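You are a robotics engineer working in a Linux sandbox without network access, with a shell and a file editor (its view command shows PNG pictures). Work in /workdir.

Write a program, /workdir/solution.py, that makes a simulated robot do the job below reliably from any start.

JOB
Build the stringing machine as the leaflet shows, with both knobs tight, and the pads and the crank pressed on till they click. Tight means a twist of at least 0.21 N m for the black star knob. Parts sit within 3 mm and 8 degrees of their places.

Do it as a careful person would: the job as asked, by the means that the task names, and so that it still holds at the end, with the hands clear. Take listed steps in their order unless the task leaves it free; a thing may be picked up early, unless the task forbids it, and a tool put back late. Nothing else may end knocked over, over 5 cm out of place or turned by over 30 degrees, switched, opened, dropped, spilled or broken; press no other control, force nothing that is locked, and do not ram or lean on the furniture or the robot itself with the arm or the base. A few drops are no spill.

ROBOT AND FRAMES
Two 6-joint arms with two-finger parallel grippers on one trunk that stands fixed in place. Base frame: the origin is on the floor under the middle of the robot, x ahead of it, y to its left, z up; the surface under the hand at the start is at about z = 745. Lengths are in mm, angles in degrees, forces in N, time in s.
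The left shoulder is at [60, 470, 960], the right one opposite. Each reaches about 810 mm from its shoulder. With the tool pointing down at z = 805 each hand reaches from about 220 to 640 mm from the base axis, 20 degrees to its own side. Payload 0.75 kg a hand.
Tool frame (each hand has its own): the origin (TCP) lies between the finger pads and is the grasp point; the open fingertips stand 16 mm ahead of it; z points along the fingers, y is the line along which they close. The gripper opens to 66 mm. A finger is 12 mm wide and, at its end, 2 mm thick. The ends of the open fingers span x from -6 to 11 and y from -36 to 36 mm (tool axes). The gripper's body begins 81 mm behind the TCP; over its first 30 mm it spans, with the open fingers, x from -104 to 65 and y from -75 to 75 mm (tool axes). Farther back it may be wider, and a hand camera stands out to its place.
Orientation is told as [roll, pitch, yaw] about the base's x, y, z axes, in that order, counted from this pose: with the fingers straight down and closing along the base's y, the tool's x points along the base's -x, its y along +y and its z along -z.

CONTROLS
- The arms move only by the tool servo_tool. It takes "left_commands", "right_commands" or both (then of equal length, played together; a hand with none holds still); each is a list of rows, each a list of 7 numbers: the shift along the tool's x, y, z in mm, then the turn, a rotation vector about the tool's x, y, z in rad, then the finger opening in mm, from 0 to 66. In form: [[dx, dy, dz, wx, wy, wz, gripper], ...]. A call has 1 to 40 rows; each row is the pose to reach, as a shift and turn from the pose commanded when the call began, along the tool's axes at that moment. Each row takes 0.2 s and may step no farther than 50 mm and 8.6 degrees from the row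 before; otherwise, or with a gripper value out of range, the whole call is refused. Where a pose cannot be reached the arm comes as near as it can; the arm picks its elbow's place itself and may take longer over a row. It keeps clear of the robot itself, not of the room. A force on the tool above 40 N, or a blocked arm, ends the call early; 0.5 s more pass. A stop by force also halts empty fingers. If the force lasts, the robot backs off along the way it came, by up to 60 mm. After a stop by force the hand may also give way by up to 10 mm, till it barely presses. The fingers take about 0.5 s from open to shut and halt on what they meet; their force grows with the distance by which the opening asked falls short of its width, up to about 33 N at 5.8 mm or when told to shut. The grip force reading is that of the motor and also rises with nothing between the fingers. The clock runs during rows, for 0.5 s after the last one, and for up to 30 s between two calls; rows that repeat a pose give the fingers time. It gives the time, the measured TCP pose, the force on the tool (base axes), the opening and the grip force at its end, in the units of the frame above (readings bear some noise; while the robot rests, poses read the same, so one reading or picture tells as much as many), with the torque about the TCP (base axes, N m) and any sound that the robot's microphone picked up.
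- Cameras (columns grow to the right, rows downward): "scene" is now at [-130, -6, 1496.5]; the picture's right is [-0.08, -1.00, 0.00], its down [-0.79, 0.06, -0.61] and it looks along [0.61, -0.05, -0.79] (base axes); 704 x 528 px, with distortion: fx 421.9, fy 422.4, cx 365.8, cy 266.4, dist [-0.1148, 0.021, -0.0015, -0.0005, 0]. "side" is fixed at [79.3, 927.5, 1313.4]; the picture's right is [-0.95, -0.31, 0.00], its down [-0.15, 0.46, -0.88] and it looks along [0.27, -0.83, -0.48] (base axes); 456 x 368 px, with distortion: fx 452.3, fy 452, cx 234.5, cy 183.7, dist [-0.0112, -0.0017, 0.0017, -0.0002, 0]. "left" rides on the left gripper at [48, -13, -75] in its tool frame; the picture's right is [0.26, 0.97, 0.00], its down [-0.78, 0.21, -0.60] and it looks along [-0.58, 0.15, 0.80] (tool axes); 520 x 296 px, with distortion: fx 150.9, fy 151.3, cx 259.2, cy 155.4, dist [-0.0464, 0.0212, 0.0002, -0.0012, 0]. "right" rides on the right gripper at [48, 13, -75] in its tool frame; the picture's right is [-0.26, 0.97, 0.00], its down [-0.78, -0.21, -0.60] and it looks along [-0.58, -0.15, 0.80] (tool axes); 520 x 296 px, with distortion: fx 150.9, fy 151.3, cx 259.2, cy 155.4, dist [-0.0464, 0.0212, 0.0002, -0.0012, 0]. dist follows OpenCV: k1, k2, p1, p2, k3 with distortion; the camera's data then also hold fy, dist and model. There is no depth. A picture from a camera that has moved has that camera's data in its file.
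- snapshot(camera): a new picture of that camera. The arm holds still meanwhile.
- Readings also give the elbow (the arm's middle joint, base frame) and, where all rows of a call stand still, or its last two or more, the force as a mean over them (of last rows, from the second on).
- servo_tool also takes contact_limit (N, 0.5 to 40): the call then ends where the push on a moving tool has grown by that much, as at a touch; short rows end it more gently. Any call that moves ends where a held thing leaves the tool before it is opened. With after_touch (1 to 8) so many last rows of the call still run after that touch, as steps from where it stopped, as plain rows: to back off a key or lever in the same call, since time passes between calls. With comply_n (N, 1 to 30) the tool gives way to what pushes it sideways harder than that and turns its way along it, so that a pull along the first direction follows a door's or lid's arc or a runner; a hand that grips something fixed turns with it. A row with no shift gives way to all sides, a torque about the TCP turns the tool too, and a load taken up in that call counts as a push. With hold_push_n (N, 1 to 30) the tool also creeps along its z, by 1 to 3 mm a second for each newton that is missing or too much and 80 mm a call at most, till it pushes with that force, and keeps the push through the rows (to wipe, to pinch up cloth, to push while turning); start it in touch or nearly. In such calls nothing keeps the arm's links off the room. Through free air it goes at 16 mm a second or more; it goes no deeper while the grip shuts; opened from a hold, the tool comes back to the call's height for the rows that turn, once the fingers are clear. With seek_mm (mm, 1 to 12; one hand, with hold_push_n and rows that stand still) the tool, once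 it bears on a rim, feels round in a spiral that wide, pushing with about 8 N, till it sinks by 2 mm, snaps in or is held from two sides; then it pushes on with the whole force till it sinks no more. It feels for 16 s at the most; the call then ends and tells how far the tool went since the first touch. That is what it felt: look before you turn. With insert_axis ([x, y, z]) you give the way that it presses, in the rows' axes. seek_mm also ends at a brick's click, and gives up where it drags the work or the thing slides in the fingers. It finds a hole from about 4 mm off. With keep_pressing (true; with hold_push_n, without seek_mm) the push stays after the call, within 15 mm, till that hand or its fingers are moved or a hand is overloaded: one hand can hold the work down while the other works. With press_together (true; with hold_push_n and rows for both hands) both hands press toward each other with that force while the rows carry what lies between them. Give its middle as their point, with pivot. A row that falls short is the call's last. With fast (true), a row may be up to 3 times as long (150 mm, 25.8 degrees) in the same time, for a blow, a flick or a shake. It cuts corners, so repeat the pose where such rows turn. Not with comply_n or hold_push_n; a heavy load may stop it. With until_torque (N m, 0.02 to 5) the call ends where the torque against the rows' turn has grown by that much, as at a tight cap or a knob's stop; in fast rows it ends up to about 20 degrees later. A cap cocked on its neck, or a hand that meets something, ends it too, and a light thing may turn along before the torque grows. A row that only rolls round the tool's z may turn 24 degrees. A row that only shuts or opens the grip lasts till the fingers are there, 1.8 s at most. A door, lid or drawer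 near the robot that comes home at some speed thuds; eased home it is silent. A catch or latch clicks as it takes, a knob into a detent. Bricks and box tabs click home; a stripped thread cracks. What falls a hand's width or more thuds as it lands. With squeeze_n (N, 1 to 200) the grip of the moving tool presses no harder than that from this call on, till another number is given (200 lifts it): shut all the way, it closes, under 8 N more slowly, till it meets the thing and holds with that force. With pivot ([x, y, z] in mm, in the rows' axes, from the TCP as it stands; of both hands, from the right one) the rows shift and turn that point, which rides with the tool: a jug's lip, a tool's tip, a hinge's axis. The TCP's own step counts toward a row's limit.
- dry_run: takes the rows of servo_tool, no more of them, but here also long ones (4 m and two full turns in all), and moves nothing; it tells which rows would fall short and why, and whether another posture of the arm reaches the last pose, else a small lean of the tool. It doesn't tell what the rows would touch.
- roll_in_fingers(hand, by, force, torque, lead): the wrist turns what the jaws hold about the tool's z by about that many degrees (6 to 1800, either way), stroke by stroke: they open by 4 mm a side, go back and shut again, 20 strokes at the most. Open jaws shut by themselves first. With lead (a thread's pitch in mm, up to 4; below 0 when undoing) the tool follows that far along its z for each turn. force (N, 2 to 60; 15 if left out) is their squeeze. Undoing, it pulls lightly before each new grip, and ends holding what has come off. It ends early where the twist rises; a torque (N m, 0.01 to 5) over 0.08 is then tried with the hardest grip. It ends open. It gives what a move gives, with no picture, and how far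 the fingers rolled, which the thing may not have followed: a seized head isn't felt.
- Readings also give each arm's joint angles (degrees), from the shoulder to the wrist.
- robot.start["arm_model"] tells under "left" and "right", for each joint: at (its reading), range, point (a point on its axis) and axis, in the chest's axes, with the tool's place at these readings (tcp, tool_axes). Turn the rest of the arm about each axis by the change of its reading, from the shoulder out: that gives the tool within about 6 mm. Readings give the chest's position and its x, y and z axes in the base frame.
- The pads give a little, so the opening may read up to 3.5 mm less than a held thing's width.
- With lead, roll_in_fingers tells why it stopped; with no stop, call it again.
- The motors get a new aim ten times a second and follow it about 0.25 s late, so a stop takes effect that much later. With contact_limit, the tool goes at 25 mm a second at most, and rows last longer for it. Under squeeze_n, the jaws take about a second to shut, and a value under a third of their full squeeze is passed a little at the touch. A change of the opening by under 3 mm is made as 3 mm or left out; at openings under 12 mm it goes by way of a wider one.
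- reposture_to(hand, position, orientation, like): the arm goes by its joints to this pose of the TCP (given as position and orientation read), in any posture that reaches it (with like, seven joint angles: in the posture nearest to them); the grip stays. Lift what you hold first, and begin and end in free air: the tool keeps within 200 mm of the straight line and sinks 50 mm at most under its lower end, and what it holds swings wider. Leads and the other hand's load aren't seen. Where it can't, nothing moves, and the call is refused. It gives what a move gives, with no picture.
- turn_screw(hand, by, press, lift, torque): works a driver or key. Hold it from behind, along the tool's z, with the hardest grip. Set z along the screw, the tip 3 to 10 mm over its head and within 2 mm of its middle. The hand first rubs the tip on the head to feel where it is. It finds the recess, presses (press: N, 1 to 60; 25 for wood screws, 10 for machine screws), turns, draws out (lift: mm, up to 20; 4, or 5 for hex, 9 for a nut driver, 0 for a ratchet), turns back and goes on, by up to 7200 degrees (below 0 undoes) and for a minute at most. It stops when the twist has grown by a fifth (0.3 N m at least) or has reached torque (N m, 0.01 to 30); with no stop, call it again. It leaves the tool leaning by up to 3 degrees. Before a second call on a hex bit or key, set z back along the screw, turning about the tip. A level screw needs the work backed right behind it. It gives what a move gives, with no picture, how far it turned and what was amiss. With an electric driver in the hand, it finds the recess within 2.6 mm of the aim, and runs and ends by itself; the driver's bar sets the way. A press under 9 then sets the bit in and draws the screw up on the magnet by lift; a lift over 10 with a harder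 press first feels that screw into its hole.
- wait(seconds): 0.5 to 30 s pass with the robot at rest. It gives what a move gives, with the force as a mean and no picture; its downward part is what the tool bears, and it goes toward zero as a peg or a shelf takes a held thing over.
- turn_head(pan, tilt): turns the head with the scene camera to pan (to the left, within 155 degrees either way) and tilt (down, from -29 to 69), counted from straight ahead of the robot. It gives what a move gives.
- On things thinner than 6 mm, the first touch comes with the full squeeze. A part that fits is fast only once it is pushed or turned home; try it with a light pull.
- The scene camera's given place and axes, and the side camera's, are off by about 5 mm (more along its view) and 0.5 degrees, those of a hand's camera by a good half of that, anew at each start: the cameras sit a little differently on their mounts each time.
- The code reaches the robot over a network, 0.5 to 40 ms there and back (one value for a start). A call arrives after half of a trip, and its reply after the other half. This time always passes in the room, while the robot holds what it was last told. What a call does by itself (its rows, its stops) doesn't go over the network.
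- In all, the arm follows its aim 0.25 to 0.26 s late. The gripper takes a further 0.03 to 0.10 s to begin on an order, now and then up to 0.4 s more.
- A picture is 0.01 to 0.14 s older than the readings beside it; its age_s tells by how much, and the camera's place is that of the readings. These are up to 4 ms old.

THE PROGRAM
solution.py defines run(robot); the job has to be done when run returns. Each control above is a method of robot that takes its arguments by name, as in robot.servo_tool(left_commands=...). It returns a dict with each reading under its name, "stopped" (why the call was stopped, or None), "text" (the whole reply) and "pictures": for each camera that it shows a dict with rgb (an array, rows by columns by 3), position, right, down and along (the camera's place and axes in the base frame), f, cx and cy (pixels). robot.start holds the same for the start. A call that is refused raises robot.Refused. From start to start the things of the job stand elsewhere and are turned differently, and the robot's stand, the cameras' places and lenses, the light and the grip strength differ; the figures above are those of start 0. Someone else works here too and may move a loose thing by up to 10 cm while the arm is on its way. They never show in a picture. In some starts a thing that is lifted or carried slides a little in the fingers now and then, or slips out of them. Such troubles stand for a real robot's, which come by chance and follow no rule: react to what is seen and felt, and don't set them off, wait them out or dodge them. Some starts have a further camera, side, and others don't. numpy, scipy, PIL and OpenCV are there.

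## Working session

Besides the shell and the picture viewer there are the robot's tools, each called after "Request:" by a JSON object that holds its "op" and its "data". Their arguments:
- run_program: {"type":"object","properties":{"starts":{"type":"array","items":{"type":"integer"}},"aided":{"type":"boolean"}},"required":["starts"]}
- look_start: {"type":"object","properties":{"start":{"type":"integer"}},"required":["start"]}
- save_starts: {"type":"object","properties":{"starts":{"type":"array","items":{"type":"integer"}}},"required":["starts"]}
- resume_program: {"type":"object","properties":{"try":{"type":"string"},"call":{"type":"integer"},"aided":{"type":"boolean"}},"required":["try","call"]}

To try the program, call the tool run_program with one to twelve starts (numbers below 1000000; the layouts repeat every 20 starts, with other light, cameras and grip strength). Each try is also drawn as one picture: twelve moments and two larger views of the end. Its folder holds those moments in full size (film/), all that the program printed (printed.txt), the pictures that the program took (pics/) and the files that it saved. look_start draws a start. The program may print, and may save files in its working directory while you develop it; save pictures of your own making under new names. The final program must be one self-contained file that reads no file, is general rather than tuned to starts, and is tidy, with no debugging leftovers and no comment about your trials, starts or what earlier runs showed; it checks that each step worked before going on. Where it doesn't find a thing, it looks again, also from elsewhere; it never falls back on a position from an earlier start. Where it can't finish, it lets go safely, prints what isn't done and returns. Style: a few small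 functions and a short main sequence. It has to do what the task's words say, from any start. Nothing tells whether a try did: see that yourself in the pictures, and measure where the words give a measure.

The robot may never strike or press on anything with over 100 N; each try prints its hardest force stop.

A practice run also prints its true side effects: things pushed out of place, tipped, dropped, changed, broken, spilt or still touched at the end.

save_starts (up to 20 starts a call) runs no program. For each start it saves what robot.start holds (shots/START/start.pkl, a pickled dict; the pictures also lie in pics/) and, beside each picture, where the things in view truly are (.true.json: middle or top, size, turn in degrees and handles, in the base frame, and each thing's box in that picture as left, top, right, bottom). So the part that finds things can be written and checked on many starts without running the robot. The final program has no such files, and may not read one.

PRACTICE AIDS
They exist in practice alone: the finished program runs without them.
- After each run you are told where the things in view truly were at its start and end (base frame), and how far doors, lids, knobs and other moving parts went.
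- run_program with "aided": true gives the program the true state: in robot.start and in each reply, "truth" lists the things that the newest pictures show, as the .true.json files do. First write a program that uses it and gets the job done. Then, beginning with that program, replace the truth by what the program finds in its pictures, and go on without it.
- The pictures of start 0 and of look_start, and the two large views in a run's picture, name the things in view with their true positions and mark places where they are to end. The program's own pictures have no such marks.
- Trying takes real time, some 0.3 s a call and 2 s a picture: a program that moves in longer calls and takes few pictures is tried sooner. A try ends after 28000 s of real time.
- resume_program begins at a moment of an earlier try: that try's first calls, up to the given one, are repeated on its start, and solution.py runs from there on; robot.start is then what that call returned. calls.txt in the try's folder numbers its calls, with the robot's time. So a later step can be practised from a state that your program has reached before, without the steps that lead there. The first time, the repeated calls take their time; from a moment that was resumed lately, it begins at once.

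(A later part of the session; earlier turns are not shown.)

```bash
cd /workdir && cat src/f_base.py src/g_world.py src/h_kinds.py
```

```text
# ---------------------------------------------------------------- the machine's base as a landmark


def blue_of(view):
    red, green, blue = np.moveaxis(view.smooth, 2, 0)
    return (blue > 1.12 * red + 2) & (blue > 1.04 * green)


def largest(mask):
    count, labels, stats, _ = cv2.connectedComponentsWithStats(mask.astype(np.uint8))
    return labels == 1 + stats[1:, cv2.CC_STAT_AREA].argmax() if count > 1 else mask


def find_base(view):
    """The base as a scene picture shows it, or None."""
    mask = largest(cv2.morphologyEx(blue_of(view).astype(np.uint8), cv2.MORPH_OPEN, np.ones((5, 5))))
    if mask.sum() < 500:
        return None
    spots = view.on_level(np.argwhere(mask)[::3, ::-1], TABLE + 25)[:, :2]
    middle = spots.mean(0)
    way = np.linalg.eigh(np.cov(spots.T))[1][:, 1]
    tries = []
    for along in (way, -way):
        base = Body(BASE, flat(*(middle - 57 * along), TABLE, np.arctan2(along[1], along[0])),
                    sureness([20, 20, 0.01], [0.001, 0.001, 5]))
        fit([view], [base], reaches=(9, 6, 4, 2.5, 1.5))
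        tries.append((np.divide(*agreement([view], [base])), base.pose))
    share, place = max(tries, key=lambda t: t[0])
    return Body(BASE, place) if share > 0.3 else None


def table_grey(view, base):
    """The table's colour in a picture, taken beside the base and beyond the boards."""
    spots = carry(base.pose, [(x, y, 0) for x in range(-150, 280, 15) for y in (-150, -120, -90, 90, 120, 150)]
                  + [(x, y, 0) for x in (-470, -440, 560, 590) for y in range(-160, 180, 15)])
    pixels = view.pixels(spots)
    seen = view.inside(pixels) & view.unhidden(spots, [base, *view.blockers])
    colours = view.colours(pixels[seen]) if seen.sum() > 5 else view.smooth.reshape(-1, 3)[::50]
    plain = colours[(colours[:, 0] < 1.45 * colours[:, 2]) & (colours[:, 2] < 1.1 * colours[:, 0]) & (colours[:, 1] > 60)]
    return np.median(plain if len(plain) else colours, axis=0)


def wood_of(view, base):
    red, green, blue = np.moveaxis(view.smooth / table_grey(view, base), 2, 0)
    return (red > 1.45 * blue) & (red < 1.5 * green) & (red > 0.4)


def find_boards(view, base):
    """The two boards at the ends of the base, each anchored at its far inner corner."""
    wood = wood_of(view, base)
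    pixels = np.argwhere(cv2.morphologyEx(wood.astype(np.uint8), cv2.MORPH_OPEN, np.ones((3, 3))))[:, ::-1]
    spots = view.on_level(pixels, TABLE + BOARD)[:, :2] - base.pose[:2, 3]
    boards = []
    for side, shape in BOARDS.items():
        near = (abs(spots[:, 0]) < 260) & (abs(spots[:, 1] - (300 if side > 0 else -410)) < 170)
        mask = np.zeros_like(wood)
        mask[pixels[near, 1], pixels[near, 0]] = True
        top = view.on_level(np.argwhere(largest(mask))[:, ::-1], TABLE + BOARD)
        if len(top) > 1000:
            yaw = wrapped(cv2.minAreaRect(top[:, :2].astype(np.float32))[2] * DEG, 90 * DEG)
            corner = np.percentile(top @ spin(Z * yaw) * [1, -side, 1], 99.5, axis=0)
            middle = spin(Z * yaw) @ ((corner - shape.corners.max(0)) * [1, -side, 0])
            boards.append(Body(shape, flat(*middle[:2], TABLE, yaw), sureness([10, 10, 0.01], [0.001, 0.001, 3])))
    if boards:
        fit([view], boards, [base], (6, 4, 2.5, 1.5))
    return boards


def hand_axes(arm, spot, out=0.0, aside=0.0, roll=0.0):
    """Tool axes over a spot, the fingers leaning out from the shoulder and aside, rolled about them (degrees)."""
    away = spot - shoulder(arm.side)
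    return (spin(Z * np.arctan2(away[1], away[0])) @ spin(np.array([aside, -out, 0]) * DEG)
            @ spin(Z * roll * DEG) @ POINTING_DOWN)


def looking(arm, spot, axes, distance):
    """The tool pose with these axes from which the hand camera sees the spot clear of the fingers."""
    sight = unit(np.array([-0.22, 0.06 * arm.side, 1]))
    return pose(spot - axes @ (sight * distance + camera_mount(arm.side)[:3, 3]), axes)


def leeway(joints):
    """How many degrees the joints have left before the ends of their useful ranges."""
    return np.minimum(joints / DEG - [-75, -85, 26, -125, 12, -168], [105, 66, 168, 125, 121, 168] - joints / DEG).min(-1)


def in_reach(arm, tool):
    joints = arm.joints_to(tool)
    return joints if leeway(joints) > 2 else None


def parked(side):
    axes = spin(Z * side * 40 * DEG) @ POINTING_DOWN
    return joints_for(side, pose((275, 650 * side, 1010), axes))


def calibration_views(arm, base, turn):
    """Hand pictures of the base and the nearer board from many sides."""
    near = np.array([-100, 0, DECK]) if arm.side > 0 else np.array([190, 0, DECK])
    views = []
    for along, across, out, aside, roll, distance in (
            (-190, 70, 15, 10, 90, 270), (-190, -60, -10, -15, 0, 260), (-170, -120, -5, 10, -110, 260),
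            (-150, 60, 25, 15, -60, 270), (0, 0, 20, 20, -130, 260), (100, 0, 35, -15, -60, 250),
            (100, 0, 35, 10, 30, 240), (0, 0, 15, -20, 130, 250), (0, 0, 15, 0, 60, 290), (-60, -130, 5, 0, 0, 260)):
        spot = carry(base.pose, near + [arm.side * along, across, 0])
        tools = [looking(arm, spot, hand_axes(arm, spot, lean, aside, roll + turn), distance) for lean in range(out, 60, 5)]
        for joints in [j for j in (in_reach(arm, tool) for tool in tools) if j is not None][:1]:
            arm.follow([joints])
            views.append(arm.look())
    return views


def calibrate(arm, views, base, boards):
    """Fits the arm's errors, first to the blue and wooden patches and then to all edges. Tells if that worked."""
    arm.errors, pictures = np.zeros(18), [view.smooth for view in views]
    for view in views:
        arm.place_view(view)
        patches = np.dstack([wood_of(view, base), np.zeros(view.rgb.shape[:2]), blue_of(view)])
        view.smooth = cv2.GaussianBlur(patches.astype(np.float32) * 120, (0, 0), 1.0)
    outlines = [Body(Shape([SLAB], spacing=8), base.pose)] + [Body(board.shape, board.pose) for board in boards]
    fit(views, outlines, (), (28, 20, 14, 9, 6), True, arm)
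    for view, picture in zip(views, pictures):
        view.smooth = picture
    fit(views, [base, *boards], (), (5, 3.5, 2.5, 2, 1.5), arm=arm)
    return np.median([np.divide(*agreement([view], [base, *boards])) for view in views]) > 0.48


# ---------------------------------------------------------------- the workplace and moves through it


def hand_at(tool, opening):
    return [Body(HOUSING, tool)] + [Body(FINGERS[s], tool @ pose((0, s * opening / 2, 0))) for s in (1, -1)]


class World:
    """The arms, the fixed things, and the parts as far as they have been seen."""

    def __init__(self, robot):
        self.robot, self.arms = robot, [Arm(robot, "left"), Arm(robot, "right")]
        self.base, self.boards, self.furniture, self.loose, self.built = None, [], [], [], []
        self.other_hand, self.last_seen = [], None
        self.arms[0].other, self.arms[1].other = self.arms[::-1]

    def things(self, without=()):
        return [b for b in (self.base, *self.boards, *self.loose, *self.built) if b not in without]

    def lacking(self, kind):
        return kind.count - sum(part.kind is kind for part in self.loose + self.built)

    def ground(self, points):
        """The height of the table, the board or the base under each point."""
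        heights = np.full(len(points), TABLE)
        for body in (*self.boards, self.base):
            slab, local = body.shape.hulls[0], carry(inverse(body.pose), points)
            heights[((local > slab.min(0)) & (local < slab.max(0)))[:, :2].all(1)] = TABLE + slab[:, 2].max()
        return heights

    def room(self, bodies, without=(), within=25.0):
        """The least gap between the bodies and everything else."""
        lowest = min(carry(body.pose, body.shape.corners)[:, 2].min() for body in bodies)
        return clearance(bodies, self.things(without) + self.furniture + self.other_hand, min(within, lowest - TABLE))

    def moving_with(self, arm, tool):
        return hand_at(tool, arm.opening) + ([Body(arm.held.shape, tool @ arm.in_hand)] if arm.held else [])

    def raised(self, arm, joints, by):
        """The joint angles with the wrist swung up about the shoulder."""
        angle = by / np.linalg.norm(chain(arm.side, joints)[2][4] - shoulder(arm.side))
        lifted = joints + np.array([0, -angle, 0, 0, angle * np.cos(joints[3]), 0])
        return np.clip(lifted, JOINT_RANGE[0] + 7 * DEG, JOINT_RANGE[1] - 7 * DEG)

    def route_room(self, arm, corners, enough):
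        least = enough
        for a, b in zip(corners, corners[1:]):
            count = int(abs(b - a).sum() / (5 * DEG)) + 2
            for k in range(1, count):
                least = self.room(self.moving_with(arm, arm.tool(a + (b - a) * k / count)), (), least)
        return least

    def travel(self, arm, goal):
        """Takes the arm to the joint angles in goal by the lowest route that keeps clear."""
        if not (arm.other.held or arm.other.pressing):
            self.park(arm.other)
        if arm.adrift:
            arm.jump_to(arm.joints)
        ends = [self.room(self.moving_with(arm, arm.tool(joints)), (), 28) for joints in (arm.joints, goal)]
        best = None
        for height in (0, 930, 980, 1040, 1100, 1170):
            corners = [self.raised(arm, joints, height - arm.tool(joints)[2, 3])
                       for joints in (arm.joints, goal) if arm.tool(joints)[2, 3] < height] + [goal]
            room = self.route_room(arm, [arm.joints, *corners], min(ends))
            if best is None or room > best[0] + 1:
                best = room, corners
            if room >= min(ends) - 1:
                break
        if best[0] < min(*ends, 5) - 2:
            raise Setback(f"the {arm.name} arm has no clear way")
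        if not arm.follow(best[1], 0.7 if arm.held else 1.0):
            raise Setback(f"the {arm.name} arm was stopped on its way")

    def park(self, arm):
        if abs(arm.joints - parked(arm.side)).max() > 10 * DEG:
            if arm.adrift:
                arm.jump_to(arm.joints)
            arm.follow([self.raised(arm, arm.joints, max(0.0, 1010 - arm.tool()[2, 3])), parked(arm.side)])

    def look_at(self, arm, spot, distance=170, earlier=(), wanted=None, without=()):
        """Takes a hand picture of the spot, along the wanted sight or from another side than the earlier views."""
        others = [unit(spot - view.pose[:3, 3]) for view in earlier]
        choices = []
        for out, aside, roll, far in itertools.product(range(-30, 61, 15), (-36, -18, 0, 18, 36), range(-150, 151, 50), (0, 50)):
            tool = looking(arm, spot, hand_axes(arm, spot, out, aside, roll), distance + far)
            joints = in_reach(arm, tool)
            if joints is not None:
                eye = carry(tool, camera_mount(arm.side)[:3, 3])
                sight = unit(spot - eye)
                cost = abs(joints - arm.joints).max() * 0.3 + far / 60 + 4 * max(0, 0.8 + sight[2])
                cost += sum(12 * max(0, sight @ other - 0.78) for other in others)
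                choices.append((cost + (0 if wanted is None else 12 * (1 - sight @ wanted)), joints, tool, eye))
        screens = [b for b in self.things(without) + self.furniture + self.other_hand
                   if b.shape.distance(carry(inverse(b.pose), [spot]), 12) >= 12]
        for _, joints, tool, eye in sorted(choices, key=lambda choice: choice[0]):
            blocked = any(b.shape.hides(carry(inverse(b.pose), eye), carry(inverse(b.pose), [spot]), 4)[0] for b in screens)
            if not blocked and self.room(self.moving_with(arm, tool)) > 18:
                self.travel(arm, joints)
                return arm.look()
        raise Setback(f"the {arm.name} hand can't look at {spot.round()}")

    def cover(self, spots, views=()):
        """Adds hand pictures to the views till each spot has been seen twice from near by."""
        views = list(views)
        for arm in self.arms:
            open_spots = spots[(spots[:, 1] - self.base.pose[1, 3] + 40) * arm.side > 0]
            while True:
                open_spots = open_spots[sum((view.shows(open_spots) for view in views), np.zeros(len(open_spots))) < 2]
                if not len(open_spots):
                    break
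                near = np.linalg.norm(open_spots[:, None] - open_spots, axis=2) < 90
                best = np.argmax(near.sum(1) - np.linalg.norm(open_spots - arm.tool()[:3, 3], axis=1) / 100)
                with contextlib.suppress(Setback):
                    views.append(self.look_at(arm, open_spots[best], 250, wanted=-Z))
                open_spots = np.delete(open_spots, best, 0)
        return views

    def scene(self, pan=0):
        """A picture from the head with the arms out of the way, set right by the base and the boards."""
        self.robot.turn_head(pan=pan, tilt=52)
        view = View(self.robot.snapshot(camera="scene")["pictures"]["scene"])
        if self.base:
            view.sure, view.blockers = sureness(5, 0.5), self.furniture[:1]
            fit([view], [self.base, *self.boards], (), (5, 3, 2, 1.5))
        return view

    def get_bearings(self):
        """Finds the base and the boards and calibrates both arms. Gives the pictures taken."""
        for arm in self.arms:
            arm.jump_to(parked(arm.side))
        for pan in (0, 15, -15, 30, -30):
            view = self.scene(pan)
            self.base = find_base(view)
            if self.base:
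                break
        else:
            raise Setback("the machine's base is not to be seen")
        self.boards = find_boards(view, self.base)
        views = []
        for arm in self.arms:
            taken = []
            for turn in (0, 25, -25):
                taken += calibration_views(arm, self.base, turn)
                self.park(arm)
                if calibrate(arm, taken, self.base, self.boards):
                    break
            else:
                raise Setback(f"the {arm.name} camera's pictures don't fit the base")
            views += taken
        for board in self.boards:
            board.sure = None
        foot = (self.arms[0].errors[6:9] + self.arms[1].errors[6:9]) / 2
        self.furniture = [Body(PLATE, pose(foot)), Body(LEAFLET, self.base.pose)]
        return views


def table_spots(world, spacing=50):
    """Spots over the boards and the table round them, where parts may lie."""
    spots = carry(world.base.pose, [(x, y, 15) for x in range(-440, 580, spacing) for y in range(-270, 200, spacing)
                                    if x < -165 or x > 275 or y < -70])
    return spots[spots[:, 0] > world.furniture[0].pose[0, 3] + 205]


# ---------------------------------------------------------------- kinds of parts and where to take them

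PAD_MIDDLE = 2.0
FINGER_TIP = 16.0


def grip_at(spot, across, width, depths, cost=0.0, flips=(1,), middle=PAD_MIDDLE):
    """Grips (tool pose in the part's frame, width, cost) that close across a spot, coming from all sides."""
    across = np.array(across, float)
    for flip, angle, (rank, depth) in itertools.product(flips, range(0, 360, 10), enumerate(depths)):
        along = spin(across * angle * DEG) @ -Z
        axes = np.array([np.cross(across * flip, along), across * flip, along]).T
        yield pose(spot - axes @ [middle, 0, FINGER_TIP - depth], axes), width, cost + 0.7 * rank


class Grips:
    """Those of the grips that leave the hand clear of the shape."""

    def __init__(self, shape, *grips):
        own = [Body(shape, np.eye(4))]
        grips = [grip for grip in itertools.chain(*grips) if clearance(hand_at(grip[0], grip[1] + 9), own, 3) > 1.5]
        self.poses, self.widths, self.costs = (np.array([grip[k] for grip in grips]) for k in range(3))


class Kind:
    """turns is how many times the part looks the same in a full turn; rests are the other ways that it can lie.

    paint gives its colour and the number of the solid that has it.
    """

    def __init__(self, name, shape, count, paint, turns, grips, rests=()):
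        self.name, self.shape, self.count, self.turns, self.rests = name, shape, count, turns, [np.eye(3), *rests]
        self.grips = Grips(shape, *grips)
        self.reversible = name in ("ring", "tower", "wheel", "drum")
        self.likes = np.array([flat(0, 0, 0, 2 * np.pi * k / turns) for k in range(turns)])
        self.colour, (planes, middle, radius) = paint[0], shape.solids[paint[1]]
        points = middle + np.random.default_rng(0).uniform(-radius - 8, radius + 8, (40000, 3))
        depth = (points @ planes[:, :3].T + planes[:, 3]).max(1)
        self.core, self.halo = points[depth < -2][:30], points[(depth > 5) & (depth < 8)][:50]


ROUND, BOTH = 24, (1, -1)
RED, YELLOW, GREEN, BLACK, PALE, BROWN = range(6)
ON_SIDE, ON_HEAD = spin(Y * 90 * DEG), spin(Y * 180 * DEG)
KINDS = {kind.name: kind for kind in (
    Kind("bar", BAR, 1, (PALE, 0), 2, [grip_at((0, 0, 7), Y, 48, (5, 3.5, 2))]),
    Kind("fork", FORK, 2, (PALE, 0), 1, [grip_at((-8, 0, 4.6), X, 56, (3, 1.5), 0, BOTH),
                                         grip_at((-29, 0, 4.6), Y, 28, (3, 1.5), 12, BOTH)]),
    Kind("wheel", WHEEL, 1, (YELLOW, 0), ROUND, [grip_at((0, 0, 5), Y, 55, (3.5, 2, 0.5))]),
    Kind("ring", RING, 1, (PALE, 0), ROUND, [grip_at((0, 0, 6), Y, 54, (4, 2.5, 1))]),
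    Kind("tower", TOWER, 2, (BLACK, 0), 4, [grip_at((0, 0, 27), Y, 40, (12, 8))], [ON_SIDE]),
    Kind("drum", DRUM, 1, (GREEN, 1), ROUND, [grip_at((0, 0, 17), Y, 44, (15, 12))], [ON_SIDE]),
    Kind("crank", CRANK, 1, (BLACK, 2), 1,
         [grip_at((0, 0, 6), Y, 22, (4, 2.5), 0, BOTH), grip_at((50, 0, 26), X, 16, (7, 5, 3), 30, BOTH),
          grip_at((50, 0, 26), Y, 16, (7,), 30, BOTH)], [spin(X * 90 * DEG), spin(X * -90 * DEG)]),
    Kind("knob", KNOB, 2, (BLACK, 0), 6, [grip_at((0, 0, 15), Y, 28, (9, 6)), grip_at((0, 0, 15), X, 32, (9, 6), 6)],
         [ON_SIDE @ spin(Z * 90 * DEG), ON_HEAD]),
    Kind("pin", PIN, 1, (YELLOW, 0), ROUND, [grip_at((0, 0, 32), Y, 20, (9, 7, 4))], [ON_SIDE, ON_HEAD]),
    Kind("pad", PAD, 4, (RED, 0), ROUND, [grip_at((0, 0, 11), Y, 18, (7, 5, 3))], [ON_SIDE, ON_HEAD]),
    Kind("holder", HOLDER, 1, (BROWN, 0), ROUND, []))}


class Part(Body):
    def __init__(self, kind, at):
        super().__init__(kind.shape, at)
        self.kind, self.views, self.merit, self.even = kind, [], 0.0, True

    def plain(self):
        """Whether it was clearly seen to stand upright."""
        return self.merit > 0.55 and self.even and self.pose[2, 2] > 0.99

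    def middle(self):
        return carry(self.pose, self.shape.middle)
```

```bash
cd /workdir && cat src/h_search.py src/i_plan.py src/j_steps.py
```

```text
# ---------------------------------------------------------------- finding loose parts

CELL, BINS = 3.0, 8
FLOORS = (TABLE, TABLE + BOARD, TABLE + DECK)


def paints(view, base):
    """For each pixel, how much it looks like each of the parts' colours."""
    if view.paints is not None:
        return view.paints
    red, green, blue = np.moveaxis((view.smooth + 3) / (table_grey(view, base) + 3), 2, 0)
    light = (red + green + blue) / 3

    def over(value, limit, spread):
        return np.clip((value - limit) / spread + 0.5, 0, 1)

    plain = over(blue / red, 0.68, 0.2) * over(red / blue, 0.75, 0.2) * over(red / green, 0.8, 0.1)
    view.paints = np.dstack([over(red / green, 1.8, 0.4), over(green / blue, 2.15, 0.5) * over(green / red, 0.62, 0.1),
                             over(green / red, 1.25, 0.2) * over(green / blue, 1.2, 0.2), plain * over(-light, -0.55, 0.15),
                             plain * over(light, 0.55, 0.15), over(red / blue, 1.5, 0.3) * over(green / red, 0.6, 0.1)])
    return view.paints


class Evidence:
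    """Colours and level edges in a grid of cells over the table, as a mean over several pictures."""

    def __init__(self, world, views, spots, height):
        self.corner = np.r_[spots[:, :2].min(0) - 60, TABLE]
        xs, ys = (np.arange(self.corner[k], spots[:, k].max() + 60, CELL) for k in (0, 1))
        self.grid = np.stack(np.meshgrid(xs, ys, indexing="ij"), -1)
        self.wanted = cKDTree(spots[:, :2]).query(self.grid)[0] < 50
        sums = np.zeros((int(height / CELL) + 1, len(xs), len(ys), 9), np.float32)
        for view in views:
            layers = np.dstack([paints(view, world.base), view.free_of(world.furniture[:1] + world.built)]).astype(np.float32)
            for k, total in enumerate(sums):
                points = level(self.grid[::4, ::4].reshape(-1, 2) + 1.5 * CELL, TABLE + k * CELL)
                rays = points - view.pose[:3, 3]
                span = np.linalg.norm(rays, axis=1)
                worth = np.minimum(view.focal[0] / span, 0.7) ** 2 * np.clip(-rays[:, 2] / span * 2 - 0.9, 0, 1)
                coarse = np.c_[view.pixels(points), worth].reshape(*self.grid[::4, ::4].shape[:2], 3).astype(np.float32)
                fine = cv2.resize(coarse, None, fx=4, fy=4)[:len(xs), :len(ys)]
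                where = np.ascontiguousarray(fine[..., :2])
                colours = cv2.remap(view.smooth, where, None, cv2.INTER_LINEAR, borderMode=cv2.BORDER_REPLICATE)
                shares = np.dstack([cv2.remap(part, where, None, cv2.INTER_LINEAR) for part in (layers[..., :4], layers[..., 4:])])
                total += np.dstack([shares[..., :6], *self.steps(colours), 1 + 0 * fine[..., 2]]) * (shares[..., 6:] * fine[..., 2:])
        means = np.moveaxis(sums[..., :8] / (sums[..., 8:] + 0.08), -1, 0)
        turns = np.arange(BINS) * 2 * np.pi / BINS
        self.maps = np.array([*means[:6], *(means[6] * np.cos(t) + means[7] * np.sin(t) for t in turns)], np.float32)

    @staticmethod
    def steps(colours):
        """The strength of the edges times the cosine and the sine of twice their heading."""
        dx, dy = (cv2.Sobel(np.sqrt(colours), cv2.CV_32F, *order) for order in ((0, 1), (1, 0)))
        xx, yy, xy = (cv2.transform(a * b, np.ones((1, 3))) for a, b in ((dx, dx), (dy, dy), (dx, dy)))
        return (yy - xx) / (xx + yy + 12), -2 * xy / (xx + yy + 12)

    def score(self, kind, at):
        """How well the part fits at each cell, set at the given pose from there."""
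        shape, turn = kind.shape, at[:3, :3]
        tangents = shape.tangents @ turn.T
        rows = np.flatnonzero(shape.sharp & (abs(tangents[:, 2]) < 0.3) & (np.maximum(shape.n0 @ turn[2], shape.n1 @ turn[2]) > 0.7))
        rows = rows[shape.hides(turn[2] * 1e3, shape.points[rows]) == 0]
        rows = rows[::len(rows) // 70 + 1]
        headings = np.round(np.arctan2(tangents[rows, 1], tangents[rows, 0]) / np.pi * BINS).astype(int) % BINS
        halo = carry(at, kind.halo)
        worth = 0.4 if kind.colour in (PALE, BROWN) else 1.0
        total = np.zeros(self.grid.shape[:2], np.float32)
        for points, channels, weight in ((carry(at, shape.points[rows]), 6 + headings, len(rows) / (len(rows) + 20)),
                                         (carry(at, kind.core), [kind.colour] * 99, worth),
                                         (halo[halo[:, 2] > 0], [kind.colour] * 99, -worth * (worth == 1))):
            for (i, j, k), channel in zip(np.round(points / CELL).astype(int), channels):
                cut = self.maps[channel, min(k, self.maps.shape[1] - 1), max(i, 0):, max(j, 0):]
                part = total[max(-i, 0):, max(-j, 0):][:len(cut), :cut.shape[1]]
                part += cut[:len(part), :part.shape[1]] * np.float32(weight / len(points))
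        return total

    def likely(self, kind, floors, count):
        """For the best few places, the best pose in each way of lying."""
        tries = []
        for rest in kind.rests:
            period = 360 / kind.turns if abs(rest[2, 2]) > 0.9 else 360
            yaws = np.arange(0, period, min(20, 330 / kind.shape.radius) if period > 15 else period)
            poses = [laid(kind.shape, spin(Z * yaw * DEG) @ rest, floor - TABLE) for yaw in yaws for floor in floors]
            scores = np.array([self.score(kind, at) for at in poses])
            tries.append((scores.max(0), scores.argmax(0), poses))
        best, places = np.where(self.wanted, np.max([t[0] for t in tries], 0), -9), []
        for _ in range(count):
            apart = np.linalg.norm(self.grid - self.grid[np.unravel_index(best.argmax(), best.shape)], axis=2)
            cells = [np.unravel_index(np.where(apart < 12, scores, -9).argmax(), apart.shape) for scores, _, _ in tries]
            places += [shifted(poses[which[cell]], np.r_[self.grid[cell], TABLE])
                       for cell, (scores, which, poses) in zip(cells, tries) if scores[cell] > max(0.75 * best.max(), 0.4)]
            best[apart < max(16, 0.5 * kind.shape.radius)] = -9
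        return places

    def rule_out(self, part):
        """Nothing else lies where this part does."""
        points = carry(part.pose, part.shape.points)[:, :2]
        self.wanted &= cKDTree(points).query(self.grid, distance_upper_bound=9)[0] > 8


def laid(shape, axes, floor):
    """The pose with these axes that has the shape's middle over the origin and its lowest point on the floor."""
    return pose(np.r_[-(axes @ shape.middle)[:2], floor - (shape.corners @ axes[2]).min()], axes)


def leanings(world, shape, at):
    """The pose set down on what is under it: as it is and, across an edge, also tipped toward the lower side."""
    middle, ways = carry(at, shape.middle), level(circle(1), 0)
    heights = world.ground(middle + ways * min(shape.radius, 50))
    downhill = unit((heights.mean() - heights) @ ways)
    poses = []
    for tilt in (0, 8, 18) if np.ptp(heights) else (0,):
        turned = pose(middle) @ pose(axes=spin(np.cross(Z, downhill) * tilt * DEG)) @ pose(-middle) @ at
        points = carry(turned, shape.points)
        poses.append(shifted(turned, Z * (world.ground(points) - points[:, 2]).max()))
    return poses + [at] if abs(poses[0][2, 3] - at[2, 3]) > 3 else poses


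def refit(world, part, views):
    """Fits a loose part to several pictures, lays it exactly level if it nearly is, and notes its merit."""
    kind, blockers = part.kind, world.things([part]) + world.furniture[:1]
    part.guess, part.sure = part.pose, sureness([6, 6, 4], [10, 10, 15])
    fit(views, [part], blockers, (5, 3, 2, 1.5), still=True)
    if kind.reversible and part.pose[2, 2] < 0:
        part.pose = part.pose @ pose(2 * part.shape.middle, ON_HEAD)
    axes = part.pose[:3, :3]
    up = max((like[:3, :3] @ rest[2] for rest in kind.rests for like in kind.likes), key=lambda up: up @ axes[2])
    floor = min(FLOORS, key=lambda z: abs(z - carry(part.pose, part.shape.corners)[:, 2].min()))
    even = shifted(laid(part.shape, spin(np.cross(axes @ up, Z)) @ axes, floor), part.middle() * [1, 1, 0])
    part.even = abs(carry(even - part.pose, part.shape.corners)[:, 2]).max() < 2.8
    if part.even:
        part.pose = part.guess = even
        part.sure = sureness([4, 4, 0.05], [0.05, 0.05, 10])
        fit(views, [part], blockers, (2, 1.5), still=True)
    part.sure, part.views, part.merit = None, views, merit(world, part, views)
    return part


def merit(world, part, views):
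    """How well the pictures bear the part out, in its edges and its colour; 0 to 1."""
    blockers = world.things([part]) + world.furniture[:1]
    borne, shown = agreement(views, [part], blockers)
    core, shares = carry(part.pose, part.kind.core), [0.5]
    for view in views:
        pixels = view.pixels(core)
        column, row = pixels[view.inside(pixels) & view.unhidden(core, blockers + view.blockers)].round().astype(int).T
        shares += list(paints(view, world.base)[row, column, part.kind.colour])
    return borne / (shown + 3) * min(1, 0.4 + np.mean(shares))


def improved(world, part, views):
    """The part refitted, also turned by quarters about its thickest piece if that fits better."""
    best, centre = refit(world, Part(part.kind, part.pose), views), pose(part.kind.core.mean(0))
    for _ in range(2 if len(part.kind.rests) > 1 else 0):
        start = best
        for turn in (X, -X, Y, -Y, 2 * X, 2 * Y, Z / 3):
            other = Part(part.kind, start.pose @ centre @ pose(axes=spin(turn * 90 * DEG)) @ inverse(centre))
            best = max(best, refit(world, other, views), key=lambda p: p.merit)
        if best.merit < start.merit + 0.03:
            break
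    return best


def best_views(views, spot, count=6):
    views = [view for view in views if view.inside(view.pixels(spot[None]), 8)[0] and view.unhidden(spot[None], view.blockers)[0]]
    return sorted(views, key=lambda view: np.sum((view.pose[:3, 3] - spot) ** 2) ** 1.5
                  / view.focal[0] ** 2 / max(view.pose[2, 3] - spot[2], 1))[:count]


def has_room(world, part):
    core = carry(part.pose, part.kind.core)
    return all(other.shape.distance(carry(inverse(other.pose), core), 0) > -1.5 for other in world.things())


def find_parts(world, views, spots, floors=FLOORS[:2]):
    """Adds to the loose parts those that are missing and that the views show near the spots."""
    evidence = Evidence(world, views, spots, max(floors) - TABLE + 48)
    for part in world.loose:
        evidence.rule_out(part)
    for kind in filter(world.lacking, KINDS.values()):
        found = []
        for at in evidence.likely(kind, floors, world.lacking(kind) + 2):
            seen = best_views(views, carry(at, kind.shape.middle))
            found += [refit(world, Part(kind, start), seen) for start in leanings(world, kind.shape, at) if seen]
        for part in sorted(found, key=lambda p: -p.merit):
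            if world.lacking(kind) and part.merit > 0.3 and has_room(world, part):
                part = part if part.plain() else improved(world, part, part.views)
                if part.merit > 0.42:
                    world.loose.append(part)
                    evidence.rule_out(part)


# ---------------------------------------------------------------- choosing grips

HAND_CORNERS = np.vstack([carry(body.pose, body.shape.corners) for body in hand_at(np.eye(4), 50)])
HAND_CORNERS = HAND_CORNERS[ConvexHull(HAND_CORNERS).vertices]


def backed_off(tool, by):
    """The tool raised within the plane of its fingers."""
    return shifted(tool, by * unit(Z - tool[2, 1] * tool[:3, 1]))


def strain(joints):
    """A cost for postures near the joints' ends or with the arm stretched."""
    spare = leeway(joints)
    cost = np.maximum(0, 1 - spare / 20) ** 2 * 8 + np.maximum(0, 55 - joints[..., 2] / DEG) / 8 + abs(joints[..., 5]) / 3
    return np.where(spare > 0, cost, np.inf)


class Station:
    """A place for a part in its equally good poses, and the cost of each arm's each grip there.

    The costs first count the arm's posture only; check adds what the things nearby take of the room.
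    """

    def __init__(self, world, part, at, rise, taking, side=0, grips=None):
        self.world, self.part, self.taking, self.grips = world, part, taking, grips or part.kind.grips
        self.poses = at @ part.kind.likes
        self.tools = self.poses[:, None] @ self.grips.poses
        lean = np.degrees(np.arccos(np.clip(-self.tools[..., 2, 2], -1, 1)))
        lowest = (self.tools[..., 2, :3] @ HAND_CORNERS.T).min(-1) + self.tools[..., 2, 3]
        fair = (lean < 72) & (lowest > TABLE + 0.8) & (abs(self.tools[..., 2, 1]) < 0.6)
        self.costs, self.openings = np.full((2, *lean.shape), np.inf), {}
        for costs, arm in zip(self.costs, world.arms):
            if arm.side * side >= 0:
                low, high = (strain(arm.joints_to(self.tools[fair] + pose(Z * up) - np.eye(4))) for up in (0, rise))
                costs[fair] = np.maximum(low, high) + (lean[fair] / 22) ** 2

    def check(self, index):
        """Finds the best opening for one arm, pose and grip, and charges for a lack of room."""
        world, tool, best = self.world, self.tools[index[1:]], (np.inf, None)
        own, others = [Body(self.part.shape, self.poses[index[1]])], [b for b in world.loose if b is not self.part]
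        for extra, charge in ((18, 0), (12, 1), (7, 4)) if self.taking else ((9, 0),):
            opening = min(self.grips.widths[index[2]] + extra, OPEN)
            housing, *fingers = hand_at(tool, opening)
            wide = world.room([housing], [self.part], 16)
            flanks = [finger for up in (3, 12, 24) for finger in hand_at(backed_off(tool, up), opening)[1:]]
            beside = world.room(flanks, [self.part], 3.8) if wide > 4 else 0
            if beside > 1.5 and world.room(fingers, [self.part], 1) > 0.6 and clearance(flanks, own, 2) > 1:
                around = clearance(fingers, others, 8)
                best = min(best, (charge + (16 - wide) ** 2 / 20 + (3.8 - beside) * 3 + (8 - around) ** 2 / 8, opening))
            if wide <= 4 or best[0] <= charge + 1:
                break
        self.costs[index] += best[0]
        self.openings[index] = best[1]

    def choice(self, arm, grip):
        return arm, int(self.costs[arm, :, grip].argmin()), grip

    def best(self):
        """The cheapest arm, pose and grip."""
        while np.isfinite(self.costs.min()):
            index = tuple(map(int, np.unravel_index(self.costs.argmin(), self.costs.shape)))
            if index in self.openings:
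                return index
            self.check(index)
        raise Setback(f"no hand can get at the {self.part.kind.name}")


def free_spots(world, part, near):
    """Level places with room round them: the nearest to the given spot and a few more, spread out."""
    spots = table_spots(world, 25)
    local = carry(inverse(world.base.pose), spots)
    spots = spots[(local[:, 0] > -400) & (local[:, 0] < 520) & (local[:, 1] < 130) & (spots[:, 0] > 250)]
    rim = level(circle(min(part.shape.radius, 90) + 12, sides=12), 0)
    spots = np.array([np.r_[spot[:2], world.ground(spot + rim)[0]] for spot in spots if not np.ptp(world.ground(spot + rim))])
    things = np.vstack([carry(b.pose, b.shape.points) for b in world.things([part, *world.boards]) + world.furniture])
    gaps = cKDTree(things[:, :2]).query(spots[:, :2])[0] - part.shape.radius
    chosen = []
    for k in np.argsort(np.linalg.norm(spots - near, axis=1) / 8 - np.minimum(gaps, 70)):
        if gaps[k] > 12 and len(chosen) < 7 and all(np.linalg.norm(spots[k] - other) > 70 + 15 * len(chosen) for other in chosen):
            chosen.append(spots[k])
    return chosen


def stops_for(world, part, near):
    """Stations where the part can be set down and taken anew."""
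    kind, stops = part.kind, []
    for spot, rest in itertools.product(free_spots(world, part, near), kind.rests[kind.name == "pin":]):
        period = 360 // kind.turns if abs(rest[2, 2]) > 0.9 else 360
        for yaw in range(0, period, 30):
            at = shifted(laid(kind.shape, spin(Z * yaw * DEG) @ rest, 0), spot)
            if kind.shape.radius < 90 or world.room([Body(kind.shape, shifted(at, Z * 12))], [part], 10) > 9:
                stops.append(Station(world, part, at, 55, True))
    return stops


def best_chain(source, goal, stops):
    """The cost and the cheapest legs (from, to, arm, grip) that take a part to its goal, set down at stops on the way."""
    costs = source.grips.costs
    least = {station: station.costs.min(1) for station in (source, goal, *stops)}
    while True:
        ahead = [(least[goal] + costs, None)]
        table = np.array([least[stop] for stop in stops])
        for _ in range(2 if stops else 0):
            onward = table + (table + ahead[-1][0]).min((1, 2), keepdims=True) + 8
            ahead.append((onward.min(0) + costs / 4, onward.argmin(0)))
        totals = [(least[source] + cost).min() for cost, _ in ahead]
        if np.isinf(min(totals)):
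            return np.inf, []
        legs, here = [], source
        for cost, via in ahead[int(np.argmin(totals))::-1]:
            arm, grip = np.unravel_index((least[here] + cost).argmin(), cost.shape)
            legs.append((here, goal if via is None else stops[via[arm, grip]], int(arm), int(grip)))
            here = legs[-1][1]
        unchecked = [(station, station.choice(*leg[2:])) for leg in legs for station in leg[:2]
                     if station.choice(*leg[2:]) not in station.openings]
        if not unchecked:
            return min(totals), legs
        station, index = unchecked[0]
        station.check(index)
        least[station] = station.costs.min(1)


def next_leg(world, part, goal):
    """The first leg of the part's way to its goal, and the cost of the whole way."""
    source = Station(world, part, part.pose, 60, True)
    cost, legs = best_chain(source, goal, [])
    if cost > 18:
        cost, legs = best_chain(source, goal, stops_for(world, part, part.middle()))
    return cost, legs


def poke_at(world, arm, spot, keep_off=()):
    """The cost and the tool pose that set the shut fingertips on the spot, well away from the bodies in keep_off."""
    choices, best = [], (np.inf, None)
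    for out, aside, roll in itertools.product(range(-8, 66, 8), range(-45, 46, 15), range(-150, 151, 30)):
        axes = hand_axes(arm, spot, out, aside, roll)
        tips = np.array([[x, y, FINGER_TIP] for x in (1, 10.5) for y in (2, -2)]) @ axes.T
        tool = pose(spot - tips[tips[:, 2] < tips[:, 2].min() + 1].mean(0), axes)
        cost = strain(arm.joints_to(np.array([tool, shifted(tool, Z * 50)]))).max()
        choices.append((cost + (np.arccos(-axes[2, 2]) / (25 * DEG)) ** 2, tool))
    for cost, tool in sorted(choices, key=lambda choice: choice[0]):
        if cost >= best[0]:
            break
        housing, *fingers = hand_at(shifted(tool, Z * 8), 0)
        wide = world.room([housing], within=25)
        if wide > 12 and world.room(fingers, within=6) > 4:
            apart = clearance([housing, *fingers], keep_off, 60)
            cost += (25 - wide) ** 2 / 40 + (60 - apart) ** 2 / 200
            if apart > 20 and cost < best[0]:
                best = cost, tool
    return best


class Strokes:
    """A way for a hand to turn a knob clockwise round its stud, through span degrees at a time."""

    STEP, SPARE = 7.5, 22.5

    def __init__(self, seat, lean, span):
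        axes = spin(Y * lean * DEG) @ POINTING_DOWN
        self.seat, self.span = seat, span
        self.grip = pose(Z * 15 - axes @ [0, 0, FINGER_TIP - 10], axes)

    def tool(self, angle, height=0.0):
        return self.seat @ flat(0, 0, height, -angle * DEG) @ self.grip

    def arc(self, start, end, height=0.0):
        count = int(np.ceil(abs(end - start) / self.STEP))
        return np.array([self.tool(angle, height) for angle in np.linspace(start, end, count + 1)])

    def angle(self, tool):
        turn = -yaw_of(inverse(self.seat) @ tool @ inverse(self.grip)) / DEG
        return self.span / 2 + wrapped(turn - self.span / 2, 360)

    def swept(self):
        return [body for tool in (*self.arc(0, self.span + self.SPARE, 4)[::3], self.tool(0, 55)) for body in hand_at(tool, 50)]


def plan_strokes(world, arm, seat, knob=None):
    """The best strokes for a knob at its seat that leave the other hand room to hold the bar."""
    choices = []
    for span, lean, start in itertools.product((180, 120, 60), range(-48, 49, 8), range(0, 360, 10)):
        strokes = Strokes(seat @ flat(0, 0, 0, start * DEG), lean, span)
        joints = arm.joints_to(np.array([strokes.tool(0, 55), *strokes.arc(0, span + strokes.SPARE, 4)]))
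        if abs(np.diff(joints[1:], axis=0)).max() < 16 * DEG:
            choices.append((strain(joints).max() + (lean / 14) ** 2 + 600 / span, strokes))
    best = (np.inf, None)
    for cost, strokes in sorted(choices, key=lambda choice: choice[0])[:40]:
        if cost + 4 < best[0] and world.room(strokes.swept(), [knob], 4) > 3:
            cost += poke_at(world, arm.other, holding_spot(world, arm), strokes.swept())[0]
            best = min(best, (cost, strokes), key=lambda choice: choice[0])
    if best[1] is None:
        raise Setback("no way to turn the knob was found")
    return best[1]


def holding_spot(world, worker):
    """Where to hold the bar down so that it doesn't tip while the worker presses on its end."""
    toward_pin = worker.side * world.base.pose[1, 0] > 0
    return carry(world.base.pose, [-22, 0, DECK + 26] if toward_pin else [*BUSH, DECK + 45.7])


# ---------------------------------------------------------------- the leaflet


class Step:
    """A part's place on the base or on an earlier step's part.

    entries are the heights over its seat at which it meets a tip or a shoulder; play is how far it can turn there.
    """

    def __init__(self, kind, on, at, entries, play=0.5):
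        self.kind, self.on, self.at, self.entries, self.play = KINDS[kind], on, at, entries, play
        self.part, self.fast, self.done = None, kind not in ("knob", "pad", "crank"), False

    def parent(self, world):
        return self.on.part if self.on else world.base

    def seat(self, world):
        return self.parent(world).pose @ self.at

    def side(self, world):
        """The side of the arm that has to do it while the other holds the bar down; 0 if that needs no holding."""
        return np.sign(self.seat(world)[1, 3] - world.base.pose[1, 3]) if self.on else 0


def leaflet():
    bar = Step("bar", None, flat(0, 0, DECK + 12), (24,), 1.5)
    forks = [Step("fork", bar, flat(x, 0, 59, np.pi * (x > 0)), (23, 8), 3) for x in (-POST, POST)]
    return [Step("ring", None, flat(0, 0, DECK), (36,)), bar, Step("pin", None, flat(*BUSH, DECK + 3.7), (22, 8.3)),
            *(Step("tower", bar, flat(x, 0, 14), (68, 53), 3) for x in (-POST, POST)), *forks,
            *(Step("knob", bar, flat(x, 0, 68.2), (14,), 8) for x in (-POST, POST)),
            *(Step("pad", fork, flat(*pin, 9.2), (13,)) for fork in forks[::-1] for pin in FORK_PINS),
            Step("wheel", None, flat(*SPINDLE, DECK + 46), (54, 43.5)),
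            Step("drum", None, flat(*SPINDLE, DECK + 56.2), (44, 33)),
            Step("crank", None, flat(*SPINDLE, DECK + 90), (10,), 3)]
```

```bash
cd /workdir; echo ------; cat fake.py t10.py xlib.py ds.py
```

```text
------
from off import *
LAY=pickle.load(open('/workdir/layouts.pkl','rb'))
class DryArm(Arm):
    def __init__(s,name,pic):
        s.name=name;s.side=1 if name=='left' else -1;s.errors=np.zeros(18);s.gap=66;s.pic=pic;s.opening=66;s.held=s.in_hand=None;s.load=0;s.joints=parked(s.side);s.pressing=0;s.adrift=False
    def follow(s,c,pace=1): s.joints=c[-1];return True
    def look(s):
        w=View(s.pic);w.joints=s.joints;w.gap=66;s.place_view(w);return w
def dry_world(s):
    st=pickle.load(open(f'/workdir/shots/{s}/start.pkl','rb'));w=World.__new__(World);w.arms=[DryArm(n,st['pictures'][n]) for n in ('left','right')]
    w.arms[0].other,w.arms[1].other=w.arms[::-1];B,boards,T=LAY[s];w.base=Body(BASE,B);w.boards=[Body(BOARDS[k],p) for k,p in zip((1,-1),boards)]
    w.furniture=[Body(PLATE,np.eye(4)),Body(LEAFLET,B)];w.loose=[];w.built=[];w.helper=None;w.other_hand=[];return w,T
from ds import *
import sys
def truth_parts(w,T):
    out=[]
    for t in T:
        if t['name'] not in NAMES: continue
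        k=KINDS[NAMES[t['name']]];c=np.array(t['centre'],float)
        if any(p.kind is k and np.linalg.norm(p.middle()-c)<5 for p in out): continue
        R=spin(Z*t['yaw']*DEG)
        if t['tilt']>45: R=R@(k.rests[1] if k.name=='crank' else spin(Z*np.pi/2)@k.rests[1])
        p=Part(k,laid(k.shape,R,0));p.pose=shifted(p.pose,c*[1,1,0]);L=leanings(w,k.shape,p.pose);p.pose=min(L[:3],key=lambda a:abs(carry(a,k.shape.middle)[2]-c[2]));out.append(p)
    return out+[Part(KINDS['holder'],w.boards[0].pose@flat(-105,-65,9))]
def lean(t): return int(np.degrees(np.arccos(np.clip(-t[2,2],-1,1))))
if __name__=='__main__':
 for s in map(int,sys.argv[1:]):
    w,T=dry_world(s);w.loose=truth_parts(w,T);o='';t0=time.time()
    for st in leaflet():
        seat=st.seat(w);side=st.side(w)
        if st.kind.name=='knob':
            try: k=plan_strokes(w,w.arms[int(side<0)],seat);o+=' [%d,%d]'%(k.span,lean(k.grip));seat=k.seat
            except Setback: o+=' [NOSTROKE]'
        part=min((p for p in w.loose if p.kind is st.kind),key=lambda p:np.linalg.norm(p.middle()-seat[:3,3]))
        goal=Station(w,part,seat,st.entries[0]+30,False,side);cost,legs=next_leg(w,part,goal)
        o+=' %s%s'%(st.kind.name[:3],'%.0f'%cost)
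        if cost>12: o+='('+','.join('%s%d>%d'%('LR'[a],lean(f.tools[f.choice(a,g)[1:]]),lean(t.tools[t.choice(a,g)[1:]])) for f,t,a,g in legs)+')'
        w.loose.remove(part)
        if side and legs:
            _,t,a,g=legs[-1];tool=t.tools[t.choice(a,g)[1:]];c,pk=poke_at(w,w.arms[1-a],holding_spot(w,w.arms[a]),[b for up in (0,50,100) for b in hand_at(shifted(tool,Z*up),66)])
            if c>8:o+='h%.0f'%c
        part.pose=seat;st.part=part;w.built.append(part)
    print(s,'%.0fs'%(time.time()-t0),o,flush=True)

import pickle,time
np.set_printoptions(precision=2,suppress=True,linewidth=170)
LOG=[]
def keep(v,tag,hand=None,**k):
    LOG.append(dict(tag=tag,hand=hand,pic=dict(rgb=v.rgb,f=v.focal[0],fy=v.focal[1],cx=v.centre[0],cy=v.centre[1],dist=v.dist,position=v.told[:3,3],right=v.told[:3,0],down=v.told[:3,1],along=v.told[:3,2]),pose=v.pose,joints=getattr(v,'joints',None),gap=getattr(v,'gap',None),tool=getattr(v,'tool',None),**k))
def dump(**k): pickle.dump((LOG,k),open('log.pkl','wb'))
def extra(r): return [l for l in r['text'].split('\n') if not l.startswith(('t:','left','right','chest','head','stops so far'))] or ''
class Spy:
    def __init__(s,r): s.r=r;s.start=r.start;s.Refused=r.Refused;s.truth={};s.last=None;s.take(r.start)
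    def take(s,rep):
        s.last=rep.get('truth',s.last)
    def __getattr__(s,n):
        f=getattr(s.r,n)
        def g(**k):
            rep=f(**k);s.take(rep);return rep
        return g
from fake import *
NAMES={'white bearing ring':'ring','turntable bar':'bar','yellow lock pin':'pin','black tower':'tower','support fork':'fork','toothed wheel':'wheel','green string drum':'drum','black star knob':'knob','red side pad':'pad','winding crank':'crank'}
def dataset(run):
    L,k=load(run);w,_=dry_world(0);w.base=Body(BASE,k['base']);w.boards=[Body(BOARDS[s],p) for s,p in zip((1,-1),k['boards'])];w.furniture=[Body(s,p) for s,p in zip((PLATE,LEAFLET),k['fur'])]
    for a,e in zip(w.arms,k['errors']): a.errors=e
    T=[]
    for t in k['T']:
        if t['name'] in NAMES and not any(t['name']==u['name'] and np.abs(np.subtract(t['centre'],u['centre'])).max()<3 for u in T): T.append(t)
    return w,L,[(NAMES[t['name']],t['centre']+k['off'],t['yaw'],t['tilt']) for t in T]
```

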